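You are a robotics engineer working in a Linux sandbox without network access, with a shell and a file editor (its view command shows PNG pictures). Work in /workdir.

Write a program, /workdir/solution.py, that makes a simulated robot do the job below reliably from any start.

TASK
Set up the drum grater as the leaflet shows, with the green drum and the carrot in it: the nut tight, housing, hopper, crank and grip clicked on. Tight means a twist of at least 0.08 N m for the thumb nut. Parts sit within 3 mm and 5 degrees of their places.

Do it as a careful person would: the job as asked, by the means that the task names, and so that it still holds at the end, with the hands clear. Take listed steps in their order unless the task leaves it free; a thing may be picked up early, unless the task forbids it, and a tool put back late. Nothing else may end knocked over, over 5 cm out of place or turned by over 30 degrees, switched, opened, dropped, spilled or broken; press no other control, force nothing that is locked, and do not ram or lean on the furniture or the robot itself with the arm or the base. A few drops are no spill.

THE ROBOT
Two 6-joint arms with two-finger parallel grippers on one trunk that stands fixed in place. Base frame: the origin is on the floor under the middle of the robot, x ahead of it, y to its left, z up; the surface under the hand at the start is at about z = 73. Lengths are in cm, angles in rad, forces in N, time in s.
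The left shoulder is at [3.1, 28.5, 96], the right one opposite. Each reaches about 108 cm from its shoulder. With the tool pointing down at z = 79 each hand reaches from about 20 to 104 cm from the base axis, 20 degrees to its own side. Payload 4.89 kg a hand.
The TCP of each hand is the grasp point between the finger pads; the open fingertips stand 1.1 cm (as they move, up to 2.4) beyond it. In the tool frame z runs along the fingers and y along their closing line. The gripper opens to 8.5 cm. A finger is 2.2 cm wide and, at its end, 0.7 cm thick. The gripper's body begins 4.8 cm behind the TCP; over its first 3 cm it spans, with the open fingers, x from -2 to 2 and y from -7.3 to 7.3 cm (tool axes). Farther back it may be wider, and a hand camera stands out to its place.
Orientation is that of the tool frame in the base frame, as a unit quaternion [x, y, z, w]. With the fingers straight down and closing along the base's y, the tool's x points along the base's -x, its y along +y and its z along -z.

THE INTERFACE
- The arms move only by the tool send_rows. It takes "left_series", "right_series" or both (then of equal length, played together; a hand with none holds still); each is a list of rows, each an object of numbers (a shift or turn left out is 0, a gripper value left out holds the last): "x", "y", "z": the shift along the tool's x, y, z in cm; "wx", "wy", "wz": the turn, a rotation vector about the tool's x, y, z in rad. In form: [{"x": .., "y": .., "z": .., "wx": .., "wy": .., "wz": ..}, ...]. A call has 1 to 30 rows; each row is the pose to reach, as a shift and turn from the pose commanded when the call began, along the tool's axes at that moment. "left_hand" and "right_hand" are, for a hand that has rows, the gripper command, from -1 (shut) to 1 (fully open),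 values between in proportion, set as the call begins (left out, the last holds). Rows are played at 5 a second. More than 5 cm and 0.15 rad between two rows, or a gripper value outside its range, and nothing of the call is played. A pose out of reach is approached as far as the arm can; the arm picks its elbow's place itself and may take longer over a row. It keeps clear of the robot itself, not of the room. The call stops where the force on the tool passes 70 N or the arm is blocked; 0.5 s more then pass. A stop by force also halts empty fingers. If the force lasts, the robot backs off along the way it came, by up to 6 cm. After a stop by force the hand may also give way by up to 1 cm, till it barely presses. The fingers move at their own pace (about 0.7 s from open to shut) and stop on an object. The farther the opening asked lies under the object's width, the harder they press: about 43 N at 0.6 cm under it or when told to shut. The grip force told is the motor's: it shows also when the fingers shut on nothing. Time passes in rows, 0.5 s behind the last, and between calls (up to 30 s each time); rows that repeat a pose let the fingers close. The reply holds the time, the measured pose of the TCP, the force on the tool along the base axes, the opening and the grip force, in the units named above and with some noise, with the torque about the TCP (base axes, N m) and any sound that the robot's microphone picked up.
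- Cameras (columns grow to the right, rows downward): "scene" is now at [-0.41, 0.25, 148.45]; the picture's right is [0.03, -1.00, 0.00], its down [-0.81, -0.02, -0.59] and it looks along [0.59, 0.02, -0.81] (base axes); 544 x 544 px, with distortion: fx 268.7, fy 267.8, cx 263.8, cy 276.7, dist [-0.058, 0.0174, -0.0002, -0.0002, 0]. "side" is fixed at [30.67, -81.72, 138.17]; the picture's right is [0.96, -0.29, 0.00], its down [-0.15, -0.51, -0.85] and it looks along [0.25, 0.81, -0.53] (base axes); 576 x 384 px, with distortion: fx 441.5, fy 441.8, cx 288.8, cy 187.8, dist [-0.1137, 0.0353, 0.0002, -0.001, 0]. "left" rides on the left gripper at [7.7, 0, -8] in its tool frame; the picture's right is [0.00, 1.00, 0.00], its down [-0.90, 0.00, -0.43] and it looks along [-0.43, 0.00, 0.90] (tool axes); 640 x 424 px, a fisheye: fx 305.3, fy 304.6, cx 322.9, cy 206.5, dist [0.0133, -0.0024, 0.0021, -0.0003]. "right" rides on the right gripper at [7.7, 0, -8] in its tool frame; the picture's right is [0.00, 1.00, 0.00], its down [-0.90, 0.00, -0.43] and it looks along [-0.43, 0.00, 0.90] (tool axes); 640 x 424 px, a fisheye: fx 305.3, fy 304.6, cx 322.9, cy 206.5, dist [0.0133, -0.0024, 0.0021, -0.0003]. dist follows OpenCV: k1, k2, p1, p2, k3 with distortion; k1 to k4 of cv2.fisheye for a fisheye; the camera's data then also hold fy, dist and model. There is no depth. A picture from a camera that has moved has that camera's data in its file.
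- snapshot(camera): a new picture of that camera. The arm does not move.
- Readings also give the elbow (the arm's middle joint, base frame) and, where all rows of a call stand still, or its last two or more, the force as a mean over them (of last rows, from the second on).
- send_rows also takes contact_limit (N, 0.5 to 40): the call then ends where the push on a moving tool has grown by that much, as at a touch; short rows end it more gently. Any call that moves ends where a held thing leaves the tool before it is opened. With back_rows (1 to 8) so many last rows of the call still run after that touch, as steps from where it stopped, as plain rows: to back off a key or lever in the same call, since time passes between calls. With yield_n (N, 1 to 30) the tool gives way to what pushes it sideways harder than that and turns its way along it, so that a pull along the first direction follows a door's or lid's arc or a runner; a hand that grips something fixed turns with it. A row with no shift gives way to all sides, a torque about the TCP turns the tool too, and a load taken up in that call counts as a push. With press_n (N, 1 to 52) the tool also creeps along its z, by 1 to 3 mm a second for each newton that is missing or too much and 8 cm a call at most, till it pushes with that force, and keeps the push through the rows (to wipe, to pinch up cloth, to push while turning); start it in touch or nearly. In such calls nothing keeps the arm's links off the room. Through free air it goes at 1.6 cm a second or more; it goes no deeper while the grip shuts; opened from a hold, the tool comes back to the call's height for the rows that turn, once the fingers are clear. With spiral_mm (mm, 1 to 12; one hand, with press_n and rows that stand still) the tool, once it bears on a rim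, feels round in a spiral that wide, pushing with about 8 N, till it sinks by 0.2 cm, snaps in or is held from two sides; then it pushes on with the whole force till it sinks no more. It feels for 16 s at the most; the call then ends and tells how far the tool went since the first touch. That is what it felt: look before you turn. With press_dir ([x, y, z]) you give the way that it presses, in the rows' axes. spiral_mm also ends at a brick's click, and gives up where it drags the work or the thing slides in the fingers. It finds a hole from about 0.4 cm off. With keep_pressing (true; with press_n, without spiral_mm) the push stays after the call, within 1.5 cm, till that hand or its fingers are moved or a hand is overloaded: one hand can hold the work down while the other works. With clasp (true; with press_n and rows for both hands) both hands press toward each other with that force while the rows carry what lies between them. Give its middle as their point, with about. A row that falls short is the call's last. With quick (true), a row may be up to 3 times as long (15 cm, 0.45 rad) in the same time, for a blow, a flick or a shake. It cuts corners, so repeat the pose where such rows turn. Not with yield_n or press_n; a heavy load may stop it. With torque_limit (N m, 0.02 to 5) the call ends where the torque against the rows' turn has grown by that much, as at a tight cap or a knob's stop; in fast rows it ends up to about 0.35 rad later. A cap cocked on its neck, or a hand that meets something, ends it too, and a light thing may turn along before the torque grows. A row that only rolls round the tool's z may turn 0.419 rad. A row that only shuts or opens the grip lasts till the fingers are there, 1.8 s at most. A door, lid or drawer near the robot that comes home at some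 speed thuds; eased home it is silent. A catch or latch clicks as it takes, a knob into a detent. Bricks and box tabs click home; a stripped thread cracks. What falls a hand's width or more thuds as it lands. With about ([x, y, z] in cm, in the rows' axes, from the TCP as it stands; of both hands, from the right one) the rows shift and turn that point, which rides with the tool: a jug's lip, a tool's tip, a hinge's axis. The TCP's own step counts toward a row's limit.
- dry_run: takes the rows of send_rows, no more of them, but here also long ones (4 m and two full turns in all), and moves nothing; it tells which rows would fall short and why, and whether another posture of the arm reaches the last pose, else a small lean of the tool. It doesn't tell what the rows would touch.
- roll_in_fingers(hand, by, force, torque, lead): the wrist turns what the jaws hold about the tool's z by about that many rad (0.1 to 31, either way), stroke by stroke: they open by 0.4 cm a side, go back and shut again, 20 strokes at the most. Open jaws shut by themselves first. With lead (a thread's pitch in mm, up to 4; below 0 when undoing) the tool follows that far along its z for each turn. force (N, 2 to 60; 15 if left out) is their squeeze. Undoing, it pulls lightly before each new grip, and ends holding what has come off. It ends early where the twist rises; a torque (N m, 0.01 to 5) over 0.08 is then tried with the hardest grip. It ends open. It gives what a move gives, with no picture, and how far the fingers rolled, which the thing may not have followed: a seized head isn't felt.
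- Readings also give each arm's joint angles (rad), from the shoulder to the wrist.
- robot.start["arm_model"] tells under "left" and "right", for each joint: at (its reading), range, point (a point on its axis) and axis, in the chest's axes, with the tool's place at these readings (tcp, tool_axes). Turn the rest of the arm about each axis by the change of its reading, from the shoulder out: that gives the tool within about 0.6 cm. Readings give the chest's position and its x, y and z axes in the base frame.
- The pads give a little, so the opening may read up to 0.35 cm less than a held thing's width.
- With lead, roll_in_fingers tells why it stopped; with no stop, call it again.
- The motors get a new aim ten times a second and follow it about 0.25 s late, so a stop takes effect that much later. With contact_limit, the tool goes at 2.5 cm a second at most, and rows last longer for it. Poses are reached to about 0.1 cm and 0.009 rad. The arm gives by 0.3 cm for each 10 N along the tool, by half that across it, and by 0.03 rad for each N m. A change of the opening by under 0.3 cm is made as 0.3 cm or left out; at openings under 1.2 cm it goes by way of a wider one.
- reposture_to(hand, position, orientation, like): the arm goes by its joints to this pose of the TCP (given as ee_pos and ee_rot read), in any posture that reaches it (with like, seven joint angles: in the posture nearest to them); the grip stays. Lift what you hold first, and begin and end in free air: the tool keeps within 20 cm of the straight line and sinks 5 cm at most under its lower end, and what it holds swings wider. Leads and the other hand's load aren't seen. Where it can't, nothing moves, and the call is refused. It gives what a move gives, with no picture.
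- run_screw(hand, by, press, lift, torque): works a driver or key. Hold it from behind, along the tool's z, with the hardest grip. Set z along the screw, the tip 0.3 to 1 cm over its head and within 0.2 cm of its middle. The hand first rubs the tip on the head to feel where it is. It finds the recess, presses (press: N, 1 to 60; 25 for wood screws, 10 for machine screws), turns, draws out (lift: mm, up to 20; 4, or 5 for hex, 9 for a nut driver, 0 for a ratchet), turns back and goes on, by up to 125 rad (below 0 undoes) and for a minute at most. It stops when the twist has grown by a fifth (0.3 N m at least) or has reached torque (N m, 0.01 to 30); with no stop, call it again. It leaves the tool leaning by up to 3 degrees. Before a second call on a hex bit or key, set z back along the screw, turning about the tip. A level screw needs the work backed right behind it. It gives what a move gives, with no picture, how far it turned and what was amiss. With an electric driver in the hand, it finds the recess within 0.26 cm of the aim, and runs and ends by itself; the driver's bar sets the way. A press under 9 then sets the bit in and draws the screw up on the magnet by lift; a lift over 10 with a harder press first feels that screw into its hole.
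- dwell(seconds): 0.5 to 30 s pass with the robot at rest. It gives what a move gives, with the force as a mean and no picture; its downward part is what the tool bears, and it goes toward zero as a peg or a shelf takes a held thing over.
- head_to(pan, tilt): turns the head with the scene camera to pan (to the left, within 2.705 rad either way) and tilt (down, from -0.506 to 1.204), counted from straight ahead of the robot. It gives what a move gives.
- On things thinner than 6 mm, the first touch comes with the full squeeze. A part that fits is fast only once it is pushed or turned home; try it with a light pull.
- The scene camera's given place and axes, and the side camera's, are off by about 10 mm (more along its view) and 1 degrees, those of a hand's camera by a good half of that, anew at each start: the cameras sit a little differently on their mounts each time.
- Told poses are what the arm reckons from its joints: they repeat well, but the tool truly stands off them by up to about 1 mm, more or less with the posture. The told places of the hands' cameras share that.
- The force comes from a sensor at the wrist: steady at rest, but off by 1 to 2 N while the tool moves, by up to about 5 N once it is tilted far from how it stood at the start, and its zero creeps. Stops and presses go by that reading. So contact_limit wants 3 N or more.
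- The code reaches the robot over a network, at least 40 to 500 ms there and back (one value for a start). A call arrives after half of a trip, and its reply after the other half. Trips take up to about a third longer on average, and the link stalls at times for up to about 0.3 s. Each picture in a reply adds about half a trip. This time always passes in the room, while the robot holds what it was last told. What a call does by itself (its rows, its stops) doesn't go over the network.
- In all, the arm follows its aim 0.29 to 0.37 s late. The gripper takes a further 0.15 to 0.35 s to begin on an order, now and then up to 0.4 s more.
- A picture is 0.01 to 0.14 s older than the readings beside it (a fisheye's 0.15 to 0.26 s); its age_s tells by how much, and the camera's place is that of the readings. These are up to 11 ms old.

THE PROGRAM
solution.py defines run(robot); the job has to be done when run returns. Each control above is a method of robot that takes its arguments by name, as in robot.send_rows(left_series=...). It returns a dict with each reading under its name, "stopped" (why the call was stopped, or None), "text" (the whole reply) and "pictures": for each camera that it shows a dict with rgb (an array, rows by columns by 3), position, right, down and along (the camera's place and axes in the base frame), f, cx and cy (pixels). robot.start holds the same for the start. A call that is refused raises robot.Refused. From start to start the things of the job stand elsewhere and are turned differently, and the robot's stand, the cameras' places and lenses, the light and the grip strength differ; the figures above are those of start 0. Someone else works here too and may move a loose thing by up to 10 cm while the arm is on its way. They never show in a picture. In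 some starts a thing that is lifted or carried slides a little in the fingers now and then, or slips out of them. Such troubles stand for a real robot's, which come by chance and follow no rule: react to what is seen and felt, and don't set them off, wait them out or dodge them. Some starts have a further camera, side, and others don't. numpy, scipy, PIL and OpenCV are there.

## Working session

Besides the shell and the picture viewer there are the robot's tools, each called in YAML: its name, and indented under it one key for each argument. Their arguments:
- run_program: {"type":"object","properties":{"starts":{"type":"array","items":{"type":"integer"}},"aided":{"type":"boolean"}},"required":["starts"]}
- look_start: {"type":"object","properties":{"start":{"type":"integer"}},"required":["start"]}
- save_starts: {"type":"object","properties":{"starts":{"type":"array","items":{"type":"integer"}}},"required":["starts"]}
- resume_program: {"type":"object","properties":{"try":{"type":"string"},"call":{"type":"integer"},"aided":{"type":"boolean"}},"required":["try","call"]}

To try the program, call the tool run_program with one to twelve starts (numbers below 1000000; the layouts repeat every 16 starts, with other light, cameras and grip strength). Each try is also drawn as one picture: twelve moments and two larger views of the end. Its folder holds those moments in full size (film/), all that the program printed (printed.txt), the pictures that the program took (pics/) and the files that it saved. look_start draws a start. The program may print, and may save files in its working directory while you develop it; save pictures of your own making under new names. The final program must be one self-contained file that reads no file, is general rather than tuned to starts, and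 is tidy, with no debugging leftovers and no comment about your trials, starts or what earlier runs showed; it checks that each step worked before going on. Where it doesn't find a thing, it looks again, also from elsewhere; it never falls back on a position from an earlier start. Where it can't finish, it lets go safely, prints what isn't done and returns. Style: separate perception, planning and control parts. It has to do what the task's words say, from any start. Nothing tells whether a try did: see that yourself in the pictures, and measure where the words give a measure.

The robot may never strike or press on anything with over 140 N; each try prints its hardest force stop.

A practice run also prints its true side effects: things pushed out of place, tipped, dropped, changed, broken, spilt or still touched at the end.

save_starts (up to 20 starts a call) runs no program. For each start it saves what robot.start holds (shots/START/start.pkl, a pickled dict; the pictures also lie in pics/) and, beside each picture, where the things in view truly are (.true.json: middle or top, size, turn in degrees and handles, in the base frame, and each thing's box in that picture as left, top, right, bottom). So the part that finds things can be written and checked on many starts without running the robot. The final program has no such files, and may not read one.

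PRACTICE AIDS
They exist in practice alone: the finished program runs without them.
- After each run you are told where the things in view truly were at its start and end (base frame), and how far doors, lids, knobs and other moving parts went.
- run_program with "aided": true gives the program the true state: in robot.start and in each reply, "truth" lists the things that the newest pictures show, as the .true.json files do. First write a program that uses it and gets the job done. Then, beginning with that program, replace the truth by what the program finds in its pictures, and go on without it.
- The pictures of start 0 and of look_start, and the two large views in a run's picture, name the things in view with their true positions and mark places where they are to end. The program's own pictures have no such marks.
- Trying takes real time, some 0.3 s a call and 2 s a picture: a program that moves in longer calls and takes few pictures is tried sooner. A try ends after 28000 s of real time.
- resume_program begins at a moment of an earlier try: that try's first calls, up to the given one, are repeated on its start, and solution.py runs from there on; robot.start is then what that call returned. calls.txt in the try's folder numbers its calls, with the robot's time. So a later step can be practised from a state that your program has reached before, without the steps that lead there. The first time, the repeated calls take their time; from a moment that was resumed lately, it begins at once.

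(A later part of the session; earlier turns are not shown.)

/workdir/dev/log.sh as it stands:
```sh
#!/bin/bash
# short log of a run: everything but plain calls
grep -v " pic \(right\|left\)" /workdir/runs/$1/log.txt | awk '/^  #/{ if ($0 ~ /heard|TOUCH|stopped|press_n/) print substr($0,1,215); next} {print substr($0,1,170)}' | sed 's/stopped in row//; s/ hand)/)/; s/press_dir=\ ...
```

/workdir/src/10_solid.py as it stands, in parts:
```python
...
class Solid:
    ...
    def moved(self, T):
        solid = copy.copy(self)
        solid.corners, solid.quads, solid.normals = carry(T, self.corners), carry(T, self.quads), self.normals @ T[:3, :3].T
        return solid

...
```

```bash
cd /workdir
dev/log.sh 014_start17 | grep -v "fitted housing\|stand stand" | cut -c1-200 | head -135
```

```text
== bowl after call 36 real 92 cpu 33
bowl: the bowl was moved
 HUNTED bowl [-13.012 -12.028 0.122] [-0.002 0.001 1. ]
 examine bowl im0 q 0.81 moved [ 0. 0.02 -0.07] [ 0.1 -0. -0. ] at [-13.01 -12.01 0.05]
 confirm bowl im2 q 0.78 moved [-0. 0.01 -0.01] [-0. -0. -0.] at [-13.01 -12. 0.05]
bowl: the bowl has slipped
 #59 t133 l3 F [ 2.1 -0. -0.8] M [-0.06 0.27 -0.08] gap 0.000 P 1 (left): the held thing left the tool 
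 HUNTED bowl [-12.119 -13.633 0.063] [ 0.002 -0.004 1. ]
 examine bowl im3 q 0.79 moved [-0.01 -0. -0.01] [-0.1 0.2 0. ] at [-12.14 -13.64 0.06]
 confirm bowl im5 q 0.70 moved [ 0. 0.01 -0.02] [-0. -0. -0.] at [-12.13 -13.63 0.03]
 held bowl im6 q 0.62 moved [0.09 0.02 0.06] [-0.4 0.2 0. ] at [-12.04 -13.63 4.14]
 picked bowl left tilt 0 w 0.400 open 2.600
 held bowl im7 q 0.61 moved [-0.01 -0.01 0. ] [-0. -0. -0.] at [-7.47 0. 7.1 ]
 held bowl im9 q 0.59 moved [ 0. -0.01 0.01] [-0.1 -0.1 0. ] at [-7.54 -0.05 4.16]
 #85 t174 l9 cl=5 F [2.6 0.7 0.5] M [-0.08 0.36 -0.1 ] gap 0.410 P [-7.46 4.53 6.19] 9 (left): TOUCH 
 advanced bowl short 0.077
 slid in bowl True short 0.077
 seated bowl im12 q 0.71 moved [-0.03 0.03 -0.01] [ 0.3 -0.2 -0. ] at [-7.42 0.03 1.66]
 SEATED bowl True [0.01 0.09 0.32]
== housing after call 91 real 210 cpu 38
 examine housing im14 q 0.67 moved [ 0. 0. -0.] [ 0.1 -0.3 -0. ] at [ 7.4 12.13 3.03]
 confirm housing im16 q 0.78 moved [-0. 0. 0.01] [-0.3 0.1 0.1] at [ 7.4 12.14 3.02]
 held housing im17 q 0.72 moved [ 0.07 -0.02 0. ] [ 0.1 -0.2 -0. ] at [ 7.35 12.12 7.03]
 picked housing right tilt 75 w 3.960 open 6.160
 held housing im18 q 0.83 moved [ 0.09 -0.06 0.03] [-0.2 0.2 0.2] at [-24.06 3.04 6.98]
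 #107 t228 r15 cl=4 F [ 1.6 -0.7 -1.5] M [ 0.07 0.27 -0.07] gap 4.010 P [-20.46 6.78 3.34] 12 (right): TOUCH 
 examine housing im19 q 0.69 moved [ 0.03 0.01 -0.04] [-0.2 0.3 -0. ] at [-24.16 3.02 3.02]
 confirm housing im21 q 0.50 moved [ 0. -0. 0.03] [ 0.2 -0.3 -0. ] at [-24.16 3.02 3.04]
 held housing im22 q 0.65 moved [-0.29 -0.19 -0.04] [ 0.2 0.1 -1. ] at [-24.42 2.89 6.98]
 picked housing right tilt 45 w 3.960 open 6.160
 held housing im23 q 0.57 moved [ 0.01 0.02 -0.02] [-0.4 -0. -0.1] at [-0.53 0.02 19.25]
 held housing im25 q 0.61 moved [-0.02 0.01 0. ] [ 0.1 -0. -0. ] at [-0.51 -0.14 16.1 ]
 #128 t269 r18 cl=5 F [ 4.2 0.8 -3.8] M [-0.27 0.39 -0.42] gap 4.010 P [-0.46 0.59 19.55] 18 (right): TOUCH 
 advanced housing short -0.033
 slid in housing True short -0.033
 #129 t272 r7 press_n=32.0 F [ 1.4 -0.4 25.1] M [-0.68 0.1 -0.51] gap 4.010 P [-0.51 0.61 19.17] {'heard': 'snap'}
 #130 t274 r6 press_n=1.5 F [ 0.6 2.2 -1.9] M [-0.48 0.2 -0.6 ] gap 4.010 P [-0.51 0.61 19.17] 
 CLICK housing True snap short -0.406
 seated housing im28 q 0.67 moved [0.04 0.12 0.4 ] [ 0.7 0.4 -0.1] at [-0.48 0.02 12.19]
 SEATED housing True [-0.01 0.02 0.24]
== drum after call 136 real 306 cpu 46
 examine drum im30 q 0.69 moved [ 0.01 -0.02 0.04] [-1.6 -0.4 -0.2] at [-37.98 -6.49 3.98]
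 confirm drum im32 q 0.71 moved [-0. 0.02 -0.02] [ 0.5 0.3 -0. ] at [-37.98 -6.46 3.99]
 held drum im33 q 0.65 moved [ 0.07 -0. 0.05] [ 0. 0. -0.1] at [-37.94 -6.39 8.06]
 picked drum left tilt 0 w 5.760 open 7.960
 held drum im34 q 0.72 moved [ 0.01 -0.02 0.02] [ 0. -0.2 -0. ] at [-22.36 0.41 12.2 ]
 held drum im36 q 0.64 moved [-0.02 -0.01 0.01] [ 0. 0.1 -0.1] at [-19.29 0.28 12.24]
 #159 t341 l18 cl=5 F [-0.7 -0.2 -0.2] M [-0.06 0.04 -0.1 ] gap 5.640 P [-5.88 0.14 12.7 ] 18 (left): TOUCH 
 advanced drum short -0.036
 slid in drum True short -0.036
 seated drum im40 q 0.39 moved [ 0.07 -0. -0.01] [ 0.3 0.2 -0.5] at [-5.6 0.18 12.16]
 SEATED drum True [-0.09 0.17 0.68]
== bush after call 163 real 364 cpu 50
 examine bush im42 q 0.80 moved [-0.02 -0. -0. ] [1.1 2. 0. ] at [33.82 -3.4 -0.01]
 confirm bush im44 q 0.78 moved [-0. -0. -0.] [ 0. 0. -0.] at [33.82 -3.4 -0.01]
 held bush im45 q 0.55 moved [-0.02 0.01 0.01] [ 0. 0.1 -0. ] at [33.82 -3.43 4.02]
 picked bush right tilt 0 w 3.180 open 5.380
 #175 t373 l4 press_n=4 F [-3.1 0.2 0.8] M [-0.03 0.05 -0.12] gap 5.640 P [-5.86 0.14 12.69] LF [-3.1 0.2 0.8] [-0.03 0.05 -0.12] LP [-5.86 0.14 12.69] 
 held bush im46 q 0.55 moved [ 0.03 0.02 -0.08] [-0. -0.1 0.1] at [12.2 -0.03 12.13]
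 fitted drum im47 q 0.51 moved [-0.08 -0.05 0.01] [-0. 0.5 0.5] at [-5.67 0.05 12.17]
 held bush im48 q 0.61 moved [ 0.02 0.02 -0. ] [-0. -0.1 -0.2] at [ 9.15 -0.06 12.13]
 fitted drum im49 q 0.43 moved [ 0. 0. -0.01] [ 2. 0.1 -0.1] at [-5.68 0.08 12.15]
 #183 t390 r18 cl=5 F [5.6 1.6 2.4] M [-0.07 -0.07 0.3 ] gap 3.190 P [ 6.98 -0.02 12.22] LF [-0.7 0.1 0.6] [-0.03 0.03 -0.04] LP [-5.86 0.12 12.68] 14 (right): TOUCH 
 advanced bush short 0.535
 #184 t392 r4 press_n=7 F [5.5 1.7 4.7] M [-0.07 -0.01 0.34] gap 3.190 P [ 6.99 -0.02 12.2 ] LF [-0.3 -0.3 0.3] [-0.01 0.02 -0.02] LP [-5.86 0.12 12.68] 
 #185 t395 r14 press_n=7 F [5.3 1.5 0.5] M [-0.07 -0.14 0.19] gap 3.190 P [ 6.78 -0. 12.28] LF [-0.2 -0.5 0.6] [ 0.02 0.02 -0.04] LP [-5.86 0.12 12.69] 
 #186 t399 r14 press_n=7 F [6.7 1.6 1.9] M [-0.08 -0.16 0.27] gap 3.190 P [ 6.53 -0.02 12.26] LF [-0.3 -0.2 0.6] [-0.04 0.05 -0.03] LP [-5.86 0.12 12.68] 
 slid in bush True short 0.085
 fitted drum im50 q 0.31 moved [ 0.02 -0.03 0.03] [-0.7 -0.3 0.3] at [-5.66 0.04 12.12]
 seated bush im51 q 0.79 moved [ 0.1 -0. -0.05] [0. 1.3 0.8] at [ 3.36 0.03 12.16]
 SEATED bush True [0.17 0.02 1.58]
== crank after call 192 real 469 cpu 56
 examine crank im53 q 0.65 moved [ 0.01 -0.03 -0.04] [0.4 0.3 0. ] at [23.01 -4.51 0.75]
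 confirm crank im55 q 0.83 moved [-0. 0. -0.01] [ 0. -0. -0.] at [23.01 -4.51 0.74]
 held crank im56 q 0.67 moved [-0.01 -0.02 0. ] [-0.1 0.1 0.1] at [23.01 -4.53 4.76]
 picked crank right tilt 15 w 1.960 open 4.160
 #204 t434 l4 press_n=4 F [-3.1 0.4 0.6] M [-0.05 0.04 -0.11] gap 5.640 P [-5.85 0.12 12.68] LF [-3.1 0.4 0.6] [-0.05 0.04 -0.11] LP [-5.85 0.12 12.68] 
 #205 t437 r19 F [ 2.8 0.6 -0.6] M [-0.1 0.38 -0.06] gap 0.000 P 10 (right): the held thing left the tool 
crank: 10 (right): the held thing left the tool; the commanded pose is now the measured one
 HUNTED crank [12.205 -8.588 1.024] [-0.071 0.994 0.078]
 examine crank im57 q 0.62 moved [-0.01 0.07 -0.16] [ 4.8 -1.7 -0.7] at [12.22 -8.5 0.98]
 confirm crank im59 q 0.57 moved [-0. -0.03 0.02] [ 0.5 -0.1 -0.1] at [12.22 -8.53 1.02]
 held crank im60 q 0.47 moved [-0.02 -0.02 0.01] [0.1 0.1 0. ] at [12.2 -8.55 5.02]
 picked crank left tilt 0 w 0.700 open 2.100
crank: the crank cannot reach its seat as it is held
 held crank im61 q 0.55 moved [ 0.06 -0.05 0.05] [ 0.2 -0.1 -0.3] at [-22.09 0.87 5.86]
 examine crank im62 q 0.62 moved [-0.05 0.02 -0.34] [-3.3 -3.8 -0.4] at [-22.19 1.04 1.07]
 confirm crank im64 q 0.70 moved [-0.03 -0. 0.12] [ 2.3 -0.2 0.6] at [-22.19 1.04 1.07]
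 held crank im65 q 0.67 moved [-0.05 -0.06 -0.01] [ 0. 0.2 -0.5] at [-22.3 0.95 5.07]
 picked crank left tilt 0 w 0.700 open 2.900
 held crank im66 q 0.69 moved [ 0.24 0.1 -0.14] [ 1. -1.8 -0.3] at [ -2.04 -16.35 21.37]
 held crank im68 q 0.61 moved [ 0.01 -0.01 -0.01] [-0. 0.2 -0.2] at [ -2.01 -16.35 21.3 ]
 HANDED OVER by left
 fitted drum im70 q 0.33 moved [-0.01 -0.02 -0.06] [ 0.7 0.2 -0.2] at [-5.64 0.01 12.18]
 #267 t564 l4 press_n=4 F [-5.3 0.4 1.2] M [-0.05 0.04 -0.13] gap 5.640 P [-5.79 0.06 12.7 ] LF [-5.3 0.4 1.2] [-0.05 0.04 -0.13] LP [-5.79 0.06 12.7 ] 
 held crank im71 q 0.52 moved [-0.06 0.02 -0.16] [ 0.1 3.8 -0.2] at [12.29 0.04 12.03]
 fitted drum im72 q 0.32 moved [-0.02 0.01 0.08] [ 0.6 -0. 0.1] at [-5.56 -0.01 12.24]
 held crank im73 q 0.55 moved [ 0.01 0.02 -0.01] [ 0.1 -0. -0. ] at [ 9.26 -0.11 12.28]
 fitted drum im74 q 0.38 moved [ 0.01 -0. -0.02] [-0.3 0.1 0. ] at [-5.5 0.01 12.27]
 #275 t582 r18 cl=5 F [5. 1.2 1.6] M [-0.07 -0.13 0.21] gap 1.970 P [ 7.82 -0.03 12.44] LF [-0.4 0.4 0.5] [-0.07 0.01 0.01] LP [-5.78 0.04 12.71] 18 (right): TOUCH 
 advanced crank short 0.084
 slid in crank True short 0.084
 #276 t584 r7 press_n=26.0 clasp=True F [27.2 -0.4 1.1] M [-0.07 -0.05 0.16] gap 1.970 P [ 7.67 0.04 12.48] LF [-25.3 0. 2.6] [-0.07 0.2 -0.02] LP [-5.75 0.1 12.74] {'heard': 'snap'}
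 #277 t586 r6 press_n=1.5 clasp=True F [ 1.7 2.4 -0.7] M [-0.08 -0.09 0.19] gap 1.970 P [ 7.71 -0.06 12.46] LF [-3.2 0.4 0.7] [-0.02 0.02 -0.2 ] LP [-5.74 0.02 12.75] 
 CLICK crank True snap short -0.025
 fitted drum im75 q 0.07 moved [0. 0. 0.] [0. 0. 0.] at [-5.64 0.02 12.21]
 seated crank im76 q 0.59 moved [-0.09 -0.03 -0.1 ] [ 0. -0.5 0.2] at [ 4.96 -0.05 12.09]
 SEATED crank True [0. 0.08 0.76]
== nut after call 283 real 791 cpu 72
 examine nut im78 q 0.69 moved [ 0.01 0.03 -0.02] [ 0.4 -0. -0. ] at [-3.26 15.43 -1.2 ]
 confirm nut im80 q 0.70 moved [-0.01 0. -0.01] [ 0. -0. -0.] at [-3.27 15.43 -1.21]
 held nut im81 q 0.50 moved [ 0.02 -0.02 -0.01] [-0. 0. 0.] at [-3.33 15.44 2.81]
 picked nut right tilt 15 w 2.840 open 5.040
 #295 t622 l4 press_n=4 F [-3.6 0.7 0.8] M [-0.07 0.13 -0.08] gap 5.640 P [-5.72 0.02 12.75] LF [-3.6 0.7 0.8] [-0.07 0.13 -0.08] LP [-5.72 0.02 12.75] 
 held nut im82 q 0.62 moved [ 0.01 0.01 -0.03] [ 0. -0. 0.1] at [12.2 0.01 12.19]
 fitted drum im83 q 0.00 moved [0. 0. 0.] [0. 0. 0.] at [-5.61 -0.03 12.21]
 held nut im84 q 0.67 moved [ 0.15 -0.03 -0.02] [ 0. -1.1 1.9] at [ 9.33 -0.11 12.15]
 fitted drum im85 q 0.00 moved [0. 0. 0.] [0. 0. 0.] at [-5.61 -0.01 12.2 ]
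 #302 t636 r7 cl=5 F [ 6.9 0.9 -1.1] M [-0.04 -0.07 0.02] gap 2.810 P [ 9.66 0.46 12.18] LF [-1.1 0.3 1.3] [-0.06 -0.06 -0.02] LP [-5.72 0.03 12.74] 7 (right): TOUCH 
 advanced nut short 0.785
 #304 t647 r25 press_n=5 F [3.1 3.1 1.6] M [-0.01 -0.15 0.08] gap 2.810 P [ 9.64 0.39 11.92] LF [ 0.9 -0.3 0.4] [-0.05 0.26 -0.14] LP [-5.71 0.02 12.74] 
 #305 t649 r4 press_n=1 F [0.6 4.4 2.5] M [-0.01 -0.14 0.06] gap 2.810 P [ 9.64 0.37 11.88] LF [ 1.6 -0.5 0.1] [-0.05 0.28 -0.18] LP [-5.71 0.01 12.74] 
 #306 t651 r10 cl=4 F [5.6 2.2 0.4] M [-0.02 -0.19 0.11] gap 2.810 P [ 9.64 0.37 11.88] LF [ 0.7 -0.2 0.1] [-0. 0.04 -0.03] LP [-5.71 0.02 12.74] 5 (right): TOUCH 
 #307 t652 r4 press_n=1 F [2.8 3.3 2.1] M [-0.02 -0.1 -0.05] gap 2.810 P [ 9.65 0.39 11.84] LF [ 1.1 -0.3 0.4] [-0.01 0.09 0.07] LP [-5.7 0.01 12.75] 
 #351 t768 r25 torque_limit=0.2 F [2.4 1.5 3. ] M [-0.27 -0.06 0.2 ] gap 2.710 P [ 9.12 -0.5 12.54] LF [0.9 0.5 0.2] [0.14 0.06 0.04] LP [-5.69 0.02 12.73] 4 (right): the torque grew by the 
 SCREWED True short 0.247
 fitted drum im86 q 0.00 moved [0. 0. 0.] [0. 0. 0.] at [-5.61 -0.01 12.18]
 seated nut im87 q 0.79 moved [-0.19 -0.08 -0.12] [-0. -0. -0.3] at [ 6.25 -0.11 12.11]
 SEATED nut True [0.06 0.06 0.55]
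== grip after call 361 real 1220 cpu 77
 examine grip im89 q 0.85 moved [-0. 0.02 0. ] [ 0.3 -1.2 -0.5] at [ 15.03 -21.29 0.92]
 confirm grip im91 q 0.82 moved [ 0.01 0.01 -0.02] [-0.5 2. 0.8] at [ 15.04 -21.31 0.97]
 held grip im92 q 0.66 moved [-0. -0.03 0.03] [-0. 0.2 0.1] at [ 15.03 -21.3 4.94]
 picked grip right tilt 60 w 2.140 open 4.340
 #373 t809 l4 press_n=4 F [-5.1 0.4 0.1] M [-0.01 0.06 -0.08] gap 5.640 P [-5.67 0.03 12.72] LF [-5.1 0.4 0.1] [-0.01 0.06 -0.08] LP [-5.67 0.03 12.72] 
```

```bash
cd /workdir; wc -l src/*.py dev/*.py
```

```text
    80 src/00_head.py
   146 src/10_solid.py
   125 src/12_parts.py
   171 src/20_view.py
   221 src/24_fit.py
    72 src/40_kin.py
   261 src/42_world.py
    77 src/44_grasp.py
   292 src/46_transfer.py
   102 src/50_find.py
   148 src/60_control.py
   251 src/70_survey.py
   412 src/80_work.py
    79 src/90_job.py
    30 dev/base0.py
    31 dev/base1.py
    24 dev/lib.py
    15 dev/m1.py
    11 dev/m2.py
    22 dev/m3.py
    34 dev/m4.py
    68 dev/measure.py
    14 dev/mont.py
   110 dev/run_dev.py
    17 dev/run_survey.py
    43 dev/shapes_param.py
     9 dev/sub.py
    34 dev/sv.py
    26 dev/t1.py
    20 dev/t10.py
     3 dev/t2.py
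    13 dev/t3.py
    13 dev/t4.py
    16 dev/t5.py
     8 dev/t6.py
    39 dev/t7.py
    10 dev/t8.py
    10 dev/t9.py
  3057 total
```

```bash
cd /workdir; cat src/00_head.py src/10_solid.py src/12_parts.py
```

```text
"""Sets up the drum grater as its leaflet shows.

Parts of the program:
  shapes      the forms of the parts and of the gripper
  perception  finds the parts in the cameras' pictures by their edges and colours
  planning    arm kinematics, clearances, grasps and paths
  control     moves, grasps and force-guided insertions
  job         the leaflet's steps, each checked before the next

Lengths are in cm, angles in rad, forces in N. A pose is a 4x4 matrix.
"""
import copy
import functools
import itertools

import cv2
import numpy as np
from scipy.sparse.csgraph import dijkstra
from scipy.spatial import cKDTree
from scipy.spatial.transform import Rotation

X, Y, Z = np.eye(3)
DEG = np.pi / 180


def unit(v):
    v = np.asarray(v, float)
    return v / max(np.linalg.norm(v), 1e-12)


def pose(rotation=None, position=(0, 0, 0)):
    T = np.eye(4)
    if rotation is not None:
        T[:3, :3] = rotation
    T[:3, 3] = position
    return T


def shift(x, y=None, z=None):
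    return pose(None, x if y is None else (x, y, z))


def turn(vector, about=(0, 0, 0)):
    """The turn by a rotation vector about a point."""
    R = cv2.Rodrigues(np.asarray(vector, float))[0]
    return pose(R, np.asarray(about, float) - R @ about)


def inverse(T):
    return pose(T[:3, :3].T, -T[:3, :3].T @ T[:3, 3])


def carry(T, points):
    return points @ T[:3, :3].T + T[:3, 3]


def rotation_vector(T):
    return Rotation.from_matrix(T[:3, :3]).as_rotvec()


def axes(z, x):
    """The rotation with this z axis whose x axis lies nearest to x."""
    z = unit(z)
    x = unit(x - z * np.dot(x, z))
    return np.column_stack([x, np.cross(z, x), z])


def angle_between(a, b):
    return float(np.arccos(np.clip(np.dot(unit(a), unit(b)), -1, 1)))


def swing(a, b):
    """The rotation vector of the least turn that takes direction a to direction b."""
    return unit(np.cross(a, b)) * angle_between(a, b)


def apart(A, B):
    """The distance and the angle between two poses."""
    cosine = (np.sum(A[:3, :3] * B[:3, :3]) - 1) / 2
    return float(np.linalg.norm(A[:3, 3] - B[:3, 3])), float(np.arccos(np.clip(cosine, -1, 1)))


# ---------------------------------------------------------------- shapes

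class Solid:
    """A turned or four-sided body, given by its outline around its own z axis.

    The outline lists (radius, z) or (half x, half y, z), anticlockwise: outward along the
    bottom, up the outside, and inward along the top."""

    def __init__(self, outline, colour, at=None, sides=32):
        rows = np.array(outline, float)
        if rows.shape[1] == 2:
            a = np.arange(sides) * 2 * np.pi / sides
            ring = np.column_stack([np.cos(a), np.sin(a)]) * (1 + (np.pi / sides) ** 2 / 3)
            rows = rows[:, [0, 0, 1]]
        else:
            ring = np.array([[1, -1], [1, 1], [-1, 1], [-1, -1]], float)
        corners = np.zeros((len(rows), len(ring), 3))
        corners[..., :2] = rows[:, None, :2] * ring
        corners[..., 2] = rows[:, None, 2]
        self.corners = corners if at is None else carry(at, corners)
        self.closed = np.array_equal(rows[0], rows[-1])
        self.colour = colour
        ahead = np.roll(self.corners, -1, axis=1)
        self.quads = np.stack([self.corners[:-1], ahead[:-1], ahead[1:], self.corners[1:]], axis=2)
        normals = np.cross(self.quads[:, :, 2] - self.quads[:, :, 0], self.quads[:, :, 3] - self.quads[:, :, 1])
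        self.normals = normals / np.linalg.norm(normals, axis=2, keepdims=True)

    def moved(self, T):
        solid = copy.copy(self)
        solid.corners, solid.quads, solid.normals = carry(T, self.corners), carry(T, self.quads), self.normals @ T[:3, :3].T
        return solid

    def edges(self):
        """Both ends of every edge and the normals of the two faces that meet in it."""
        quads, normals = self.quads, self.normals
        first = 0 if self.closed else 1
        below = np.roll(normals, 1, axis=0)
        around = np.stack([quads[:, :, 0], quads[:, :, 1], normals, below], axis=2)[first:]
        upward = np.stack([quads[:, :, 0], quads[:, :, 3], normals, np.roll(normals, 1, axis=1)], axis=2)
        upward = upward[np.linalg.norm(upward[:, :, 2] - upward[:, :, 3], axis=2) > 1e-6]
        return np.concatenate([around.reshape(-1, 4, 3), upward])


def skin_points(quads, spacing):
    """Points all over some four-cornered faces, about a spacing apart."""
    points = []
    for a, b, c, d in quads:
        u, v = (np.linspace(0, 1, 2 + int(max(np.linalg.norm(p), np.linalg.norm(q)) / spacing))[:, None]
                for p, q in ((b - a, c - d), (d - a, c - b)))
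        points.append(((a + u * (b - a)) * (1 - v[:, None]) + (d + u * (c - d)) * v[:, None]).reshape(-1, 3))
    points = np.concatenate(points)
    return points[np.unique(np.round(points / spacing), axis=0, return_index=True)[1]]


class Shape:
    """Solids joined into one part, with points along its edges and over its surface."""

    def __init__(self, solids, spacing=0.3, folds=1):
        self.solids, self.folds = solids, folds
        quads = np.concatenate([s.quads.reshape(-1, 4, 3) for s in solids])
        normals = np.concatenate([s.normals.reshape(-1, 3) for s in solids])
        colours = np.concatenate([np.full(s.normals[..., 0].size, s.colour) for s in solids])
        self.quads, self.quad_normals = quads, normals
        self.corners = np.unique(quads.reshape(-1, 3).round(3), axis=0)
        self.centre = (self.corners.min(0) + self.corners.max(0)) / 2
        self.radius = float(np.linalg.norm(self.corners - self.centre, axis=1).max())
        self._sample_edges(np.concatenate([s.edges() for s in solids]), spacing)
        self._sample_faces(quads, normals, colours)
        self.skin = skin_points(quads, max(0.35, spacing))
        self._sketches = {}

    def _sample_edges(self, edges, spacing):
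        lengths = np.linalg.norm(edges[:, 1] - edges[:, 0], axis=1)
        counts = np.maximum(1, np.round(lengths / spacing)).astype(int)
        index = np.repeat(np.arange(len(edges)), counts)
        share = (np.concatenate([np.arange(n) for n in counts]) + 0.5) / counts[index]
        edges = edges[index]
        self.edge_points = edges[:, 0] + share[:, None] * (edges[:, 1] - edges[:, 0])
        self.edge_ways = (edges[:, 1] - edges[:, 0]) / np.maximum(lengths[index, None], 1e-9)
        self.edge_faces = edges[:, 2:]
        self.edge_lengths = lengths[index] / counts[index] / spacing
        self.edge_sharp = np.sum(edges[:, 2] * edges[:, 3], axis=1) < np.cos(40 * DEG)

    def _sample_faces(self, quads, normals, colours, count=400):
        area = np.linalg.norm(np.cross(quads[:, 2] - quads[:, 0], quads[:, 3] - quads[:, 1]), axis=1)
        random = np.random.default_rng(0)
        index = random.choice(len(quads), count, p=area / area.sum())
        u, v = random.uniform(0.1, 0.9, (2, count, 1))
        q = quads[index]
        self.face_points = (q[:, 0] * (1 - u) + q[:, 1] * u) * (1 - v) + (q[:, 3] * (1 - u) + q[:, 2] * u) * v
        self.face_normals, self.face_colours = normals[index], colours[index]

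    def hides(self, eye, points, margin=0.12):
        """Which points lie behind this shape as seen from the eye, all in the shape's frame."""
        quads = (self.quads - eye).astype(np.float32)
        depth = np.sum(quads[:, 0] * self.quad_normals, axis=1)
        quads, normals, depth = quads[depth < 0], self.quad_normals[depth < 0], depth[depth < 0]
        rays = points - eye
        far = np.linalg.norm(rays, axis=1)
        rays = (rays / far[:, None]).astype(np.float32)
        walls = np.cross(quads, np.roll(quads, -1, axis=1))
        walls /= np.maximum(np.linalg.norm(walls, axis=2, keepdims=True), 1e-9)
        inside = (rays @ walls.transpose(1, 2, 0)).max(axis=0) < 1e-6
        ray, quad = np.nonzero(inside)
        slope = np.sum(rays[ray] * normals[quad], axis=1)
        before = (slope * far[ray] - depth[quad] < -0.01) & (slope * (far[ray] - margin) < depth[quad])
        hidden = np.zeros(len(points), bool)
        hidden[ray[before]] = True
        return hidden

    def seen_edges(self, eye):
        """The edge points that show from the eye, and how much each of them counts."""
        facing = np.einsum('ijk,ik->ij', self.edge_faces, eye - self.edge_points) > 0
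        outline = facing[:, 0] != facing[:, 1]
        index = np.nonzero(outline | (self.edge_sharp & facing[:, 0]))[0]
        index = index[~self.hides(eye, self.edge_points[index])]
        return index, np.where(outline[index], 1.0, 0.5) * self.edge_lengths[index]

    def seen_faces(self, eye):
        rays = eye - self.face_points
        facing = np.sum(self.face_normals * rays, axis=1) > 0.25 * np.linalg.norm(rays, axis=1)
        index = np.nonzero(facing)[0]
        return index[~self.hides(eye, self.face_points[index])]

    def sketch(self, direction):
        """A fixed number of edge points and of coloured face points that show from one of DIRECTIONS."""
        if direction not in self._sketches:
            eye = self.centre + DIRECTIONS[direction] * max(22, 3 * self.radius)
            edges, weights = self.seen_edges(eye)
            edges = edges[np.searchsorted(np.cumsum(weights), (np.arange(56) + 0.5) / 56 * weights.sum())]
            faces = self.seen_faces(eye)
            coloured = faces[self.face_colours[faces] != ANY]
            self._sketches[direction] = edges, np.resize(coloured if len(coloured) else faces, 20)
        return self._sketches[direction]


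def sphere(count):
    """Directions spread evenly over all sides."""
    z = 1 - (2 * np.arange(count) + 1) / count
    a = np.arange(count) * np.pi * (3 - np.sqrt(5))
    return np.column_stack([np.sqrt(1 - z * z) * np.cos(a), np.sqrt(1 - z * z) * np.sin(a), z])


DIRECTIONS = sphere(300)


RED, GREEN, YELLOW, ORANGE, BLACK, WOOD, PALE, ANY = range(8)


def block(a, b, bottom, top, colour, at=None):
    return Solid([(0, 0, bottom), (a, b, bottom), (a, b, top), (0, 0, top)], colour, at)


def sleeve(inner, outer, bottom, top, colour, at=None):
    return Solid([(*inner, bottom), (*outer, bottom), (*outer, top), (*inner, top), (*inner, bottom)], colour, at)


def drum_shape(colour):
    return Shape([
        sleeve((2.41,), (2.88,), 0, 1.2, colour),
        Solid([(0, 8.1), (2.5, 8.1), (2.5, 1.2), (2.59, 1.2), (2.59, 8.18), (0, 8.18)], ANY),
        Solid([(0, 8.18), (2.56, 8.18), (2.53, 8.7), (2.38, 8.8), (0.73, 8.8), (0.73, 10.6), (0, 10.6)], colour),
        block(0.5, 0.5, 10.6, 11.66, colour),
        Solid([(0, 11.66), (0.37, 11.66), (0.37, 12.68), (0.25, 12.8), (0, 12.8)], ANY, sides=16)], 0.25, 4)


def stand_shape():
    arc = np.linspace(0, np.pi / 2, 4)
    plate = ([(0, 0, 0.23)] + [(8.48 + 0.47 * np.sin(a), 4.99 + 0.47 * np.sin(a), 0.7 - 0.47 * np.cos(a)) for a in arc]
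             + [(8.48 + 0.47 * np.cos(a), 4.99 + 0.47 * np.cos(a), 1.15 + 0.47 * np.sin(a)) for a in arc] + [(0, 0, 1.62)])
    return Shape([
        Solid(plate, RED, shift(-4.48, 0, 0)),
        sleeve((3.3,), (3.65,), 1.62, 1.95, RED, shift(-7.48, 0, 0)),
        block(1.39, 1.29, 1.62, 6.97, RED),
        Solid([(0, 0, 6.97), (1.2, 0.79, 6.97), (1.2, 0.79, 8.58), (1.02, 0.61, 8.9), (0, 0, 8.9)], ANY)], 0.4)


ROUND = 24   # a turned part looks the same after any turn; this many of them are tried
SHAPES = {
    'stand': stand_shape(),
    'bowl': Shape([Solid([(0, 0), (3.09, 0), (3.67, 1.9), (4.5, 4.0), (4.22, 4.0), (2.79, 0.42), (0, 0.42)],
                         PALE, sides=48)], 0.4, ROUND),
    'housing': Shape([
        Solid([(2.7, -4.0), (3.02, -4.0), (3.02, 4.47), (1.24, 4.47), (1.24, 3.65), (2.7, 3.65), (2.7, -4.0)],
              RED, pose(axes(X, Y))),
        sleeve((1.7, 1.7), (1.98, 1.98), 2.15, 8.24, RED),
        sleeve((1.4, 0.98), (1.83, 1.4), -5.22, -2.7, RED, shift(0.48, 0, 0))], 0.3),
    'drum': drum_shape(GREEN),
    'spare drum': drum_shape(YELLOW),
    'bush': Shape([Solid([(0.79, 0), (1.15, 0), (1.15, 0.82), (1.59, 0.82), (1.59, 1.59), (0.79, 1.59), (0.79, 0)],
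                         PALE)], 0.2, ROUND),
    'crank': Shape([
        sleeve((0.55, 0.55), (0.98, 0.98), 0, 1.19, PALE),
        block(3.1, 0.49, 0, 0.7, PALE, shift(4.08, 0, 0)),
        Solid([(0, 0.7), (0.37, 0.7), (0.37, 2.58), (0.25, 2.78), (0, 2.78)], PALE, shift(6.4, 0, 0), 16)], 0.2),
    'nut': Shape([Solid([(0, 1.2), (0.4, 1.2), (0.4, 0), (1.36, 0), (1.42, 0.22), (1.42, 0.93), (1.3, 1.56),
                         (0, 1.75)], RED)], 0.2, ROUND),
    'grip': Shape([Solid([(0, 2.2), (0.45, 2.2), (0.54, 0), (0.83, 0), (1.03, 0.3), (1.02, 1.8), (1.1, 2.88),
                          (0.69, 3.52), (0, 3.52)], BLACK)], 0.2, ROUND),
    'hopper': Shape([Solid([(2.14, 2.14, 0), (2.34, 2.34, 0), (2.34, 2.34, 1.3), (2.9, 2.9, 3.57), (2.64, 2.64, 3.57),
                            (1.74, 1.74, 1.2), (2.14, 2.14, 1.2), (2.14, 2.14, 0)], PALE)], 0.3, 4),
    'carrot': Shape([Solid([(0, 0), (1.37, 0), (1.42, 0.28), (1.42, 3.3), (1.37, 3.58), (0, 3.58)], ORANGE)], 0.25, ROUND),
    'pusher': Shape([
        block(1.59, 1.59, 0, 6.1, WOOD),
        Solid([(0, 6.1), (0.8, 6.1), (0.8, 6.4), (1.25, 6.8), (1.31, 7.2), (1.32, 7.7), (1.18, 8.1), (0.76, 8.36),
               (0, 8.43)], WOOD, sides=24)], 0.3, 4),
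    'drum rack': Shape([block(3.0, 0.45, 0, 2.5, WOOD, shift(0, y, 0)) for y in (2.7, 6.8)]),
    'crank rack': Shape([block(4.2, 0.4, 0, 0.8, WOOD, shift(3.1, 0, 0))]),
    'pot': Shape([Solid([(0, 0), (12.3, 0), (12.3, 14), (15.6, 14), (15.6, 18), (12.3, 20), (3, 24.5), (0, 24.5)], ANY)], 1.5),
    'leaflet': Shape([block(21, 14.85, -0.1, 0.1, ANY, shift(0, 0, 0.6) @ turn(X * 60 * DEG) @ shift(0, 14.85, 0))], 1.0),
}

HOUSING_ON_STAND = shift(-0.48, 0, 12.2)
SHAPES['stand with housing'] = Shape(SHAPES['stand'].solids + [s.moved(HOUSING_ON_STAND) for s in SHAPES['housing'].solids], 0.35)

# The directions in a part that can point upward while it lies at rest, the usual ones first.
RESTS = {
    'stand': [Z],
    'bowl': [Z, -Z],
    'housing': [unit([0, 1, -0.123]), unit([0, -1, -0.123]), X, -X, Z, -Z],
    'drum': [X, unit([1, 1, 0]), Z], 'spare drum': [X, Z],
    'bush': [Z, -Z, X],
    'crank': [Z, unit([-0.08, 1, 0]), unit([-0.08, -1, 0]), unit([0.27, 0, -1])],
    'nut': [Z, -Z, X],
    'grip': [unit([1, 0, 0.03]), Z, -Z],
    'hopper': [Z, -Z, unit([1, 0, 0.155])],
    'carrot': [Z, X, -Z],
    'pusher': [Z, X],
}
RESTING_ON = {'drum': 1.1, 'spare drum': 1.1, 'crank': 0.8}   # how far their racks hold them off the board

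BOARD_MIDDLE, BOARD_HALF, BOARD_THICK = np.array([-5.0, -4.5]), np.array([43.0, 18.0]), 1.2   # in the stand's frame
PLATE_MIDDLE, PLATE_HALF, PLATE_TOP = np.array([-4.48, 0]), np.array([8.95, 5.46]), 1.62
WIDEST = 8.5


def fingertip(gap):
    """How far the fingertips stand beyond the TCP at this opening."""
    return float(np.sqrt(5.715 ** 2 - (gap / 2 - 0.49) ** 2) - 3.27)


@functools.lru_cache(maxsize=None)
def gripper_boxes(gap):
    """The gripper at an opening, as boxes (pose, half sizes) in the tool frame; the pads come first."""
    half, tip = gap / 2, fingertip(gap)

    def box(x, y, z):
        return shift(np.mean([x, y, z], axis=1)), np.ptp([x, y, z], axis=1) / 2

    def link(width, thick, a, b):
        a, b = np.array([0, *a]), np.array([0, *b])
        return pose(axes(b - a, X), (a + b) / 2), np.array([width, thick, np.linalg.norm(b - a) / 2 + 0.6 * thick])

    knee = (5.4 + 0.31 * half, -5.8 - 0.56 * half)
    finger = [box((-1.1, 1.1), (half, half + 0.75), (tip - 3.8, tip)),
              box((-0.95, 0.95), (half + 0.7, half + 1.35), (tip - 3.8, tip - 0.5)),
              link(1.95, 0.65, (1.27, -7.5), (half + 0.8, tip - 4.3)),
              link(1.4, 0.85, knee, (half + 2.3, tip - 4.5))]
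    mirror = turn(Z * np.pi)
    return [b for T, size in finger for b in ((T, size), (mirror @ T, size))] + [
        box((-1.5, 1.5), (-2.3, 2.3), (-7.5, -4.7)),
        box((-1.9, 1.9), (-7.3, 7.3), (-9.7, -7.2)),
        box((-3.4, 3.4), (-3.4, 3.4), (-14, -9.7)),
        box((-5.7, -3), (-1.7, 1.7), (-11.6, -7.9)),
        box((3.5, 7), (-1, 1), (-12.4, -10)),
        box((6.3, 9.9), (-1.9, 1.9), (-11.4, -8))]


BOX_CORNERS = np.array(list(itertools.product((-1, 1), repeat=3)), float)
```

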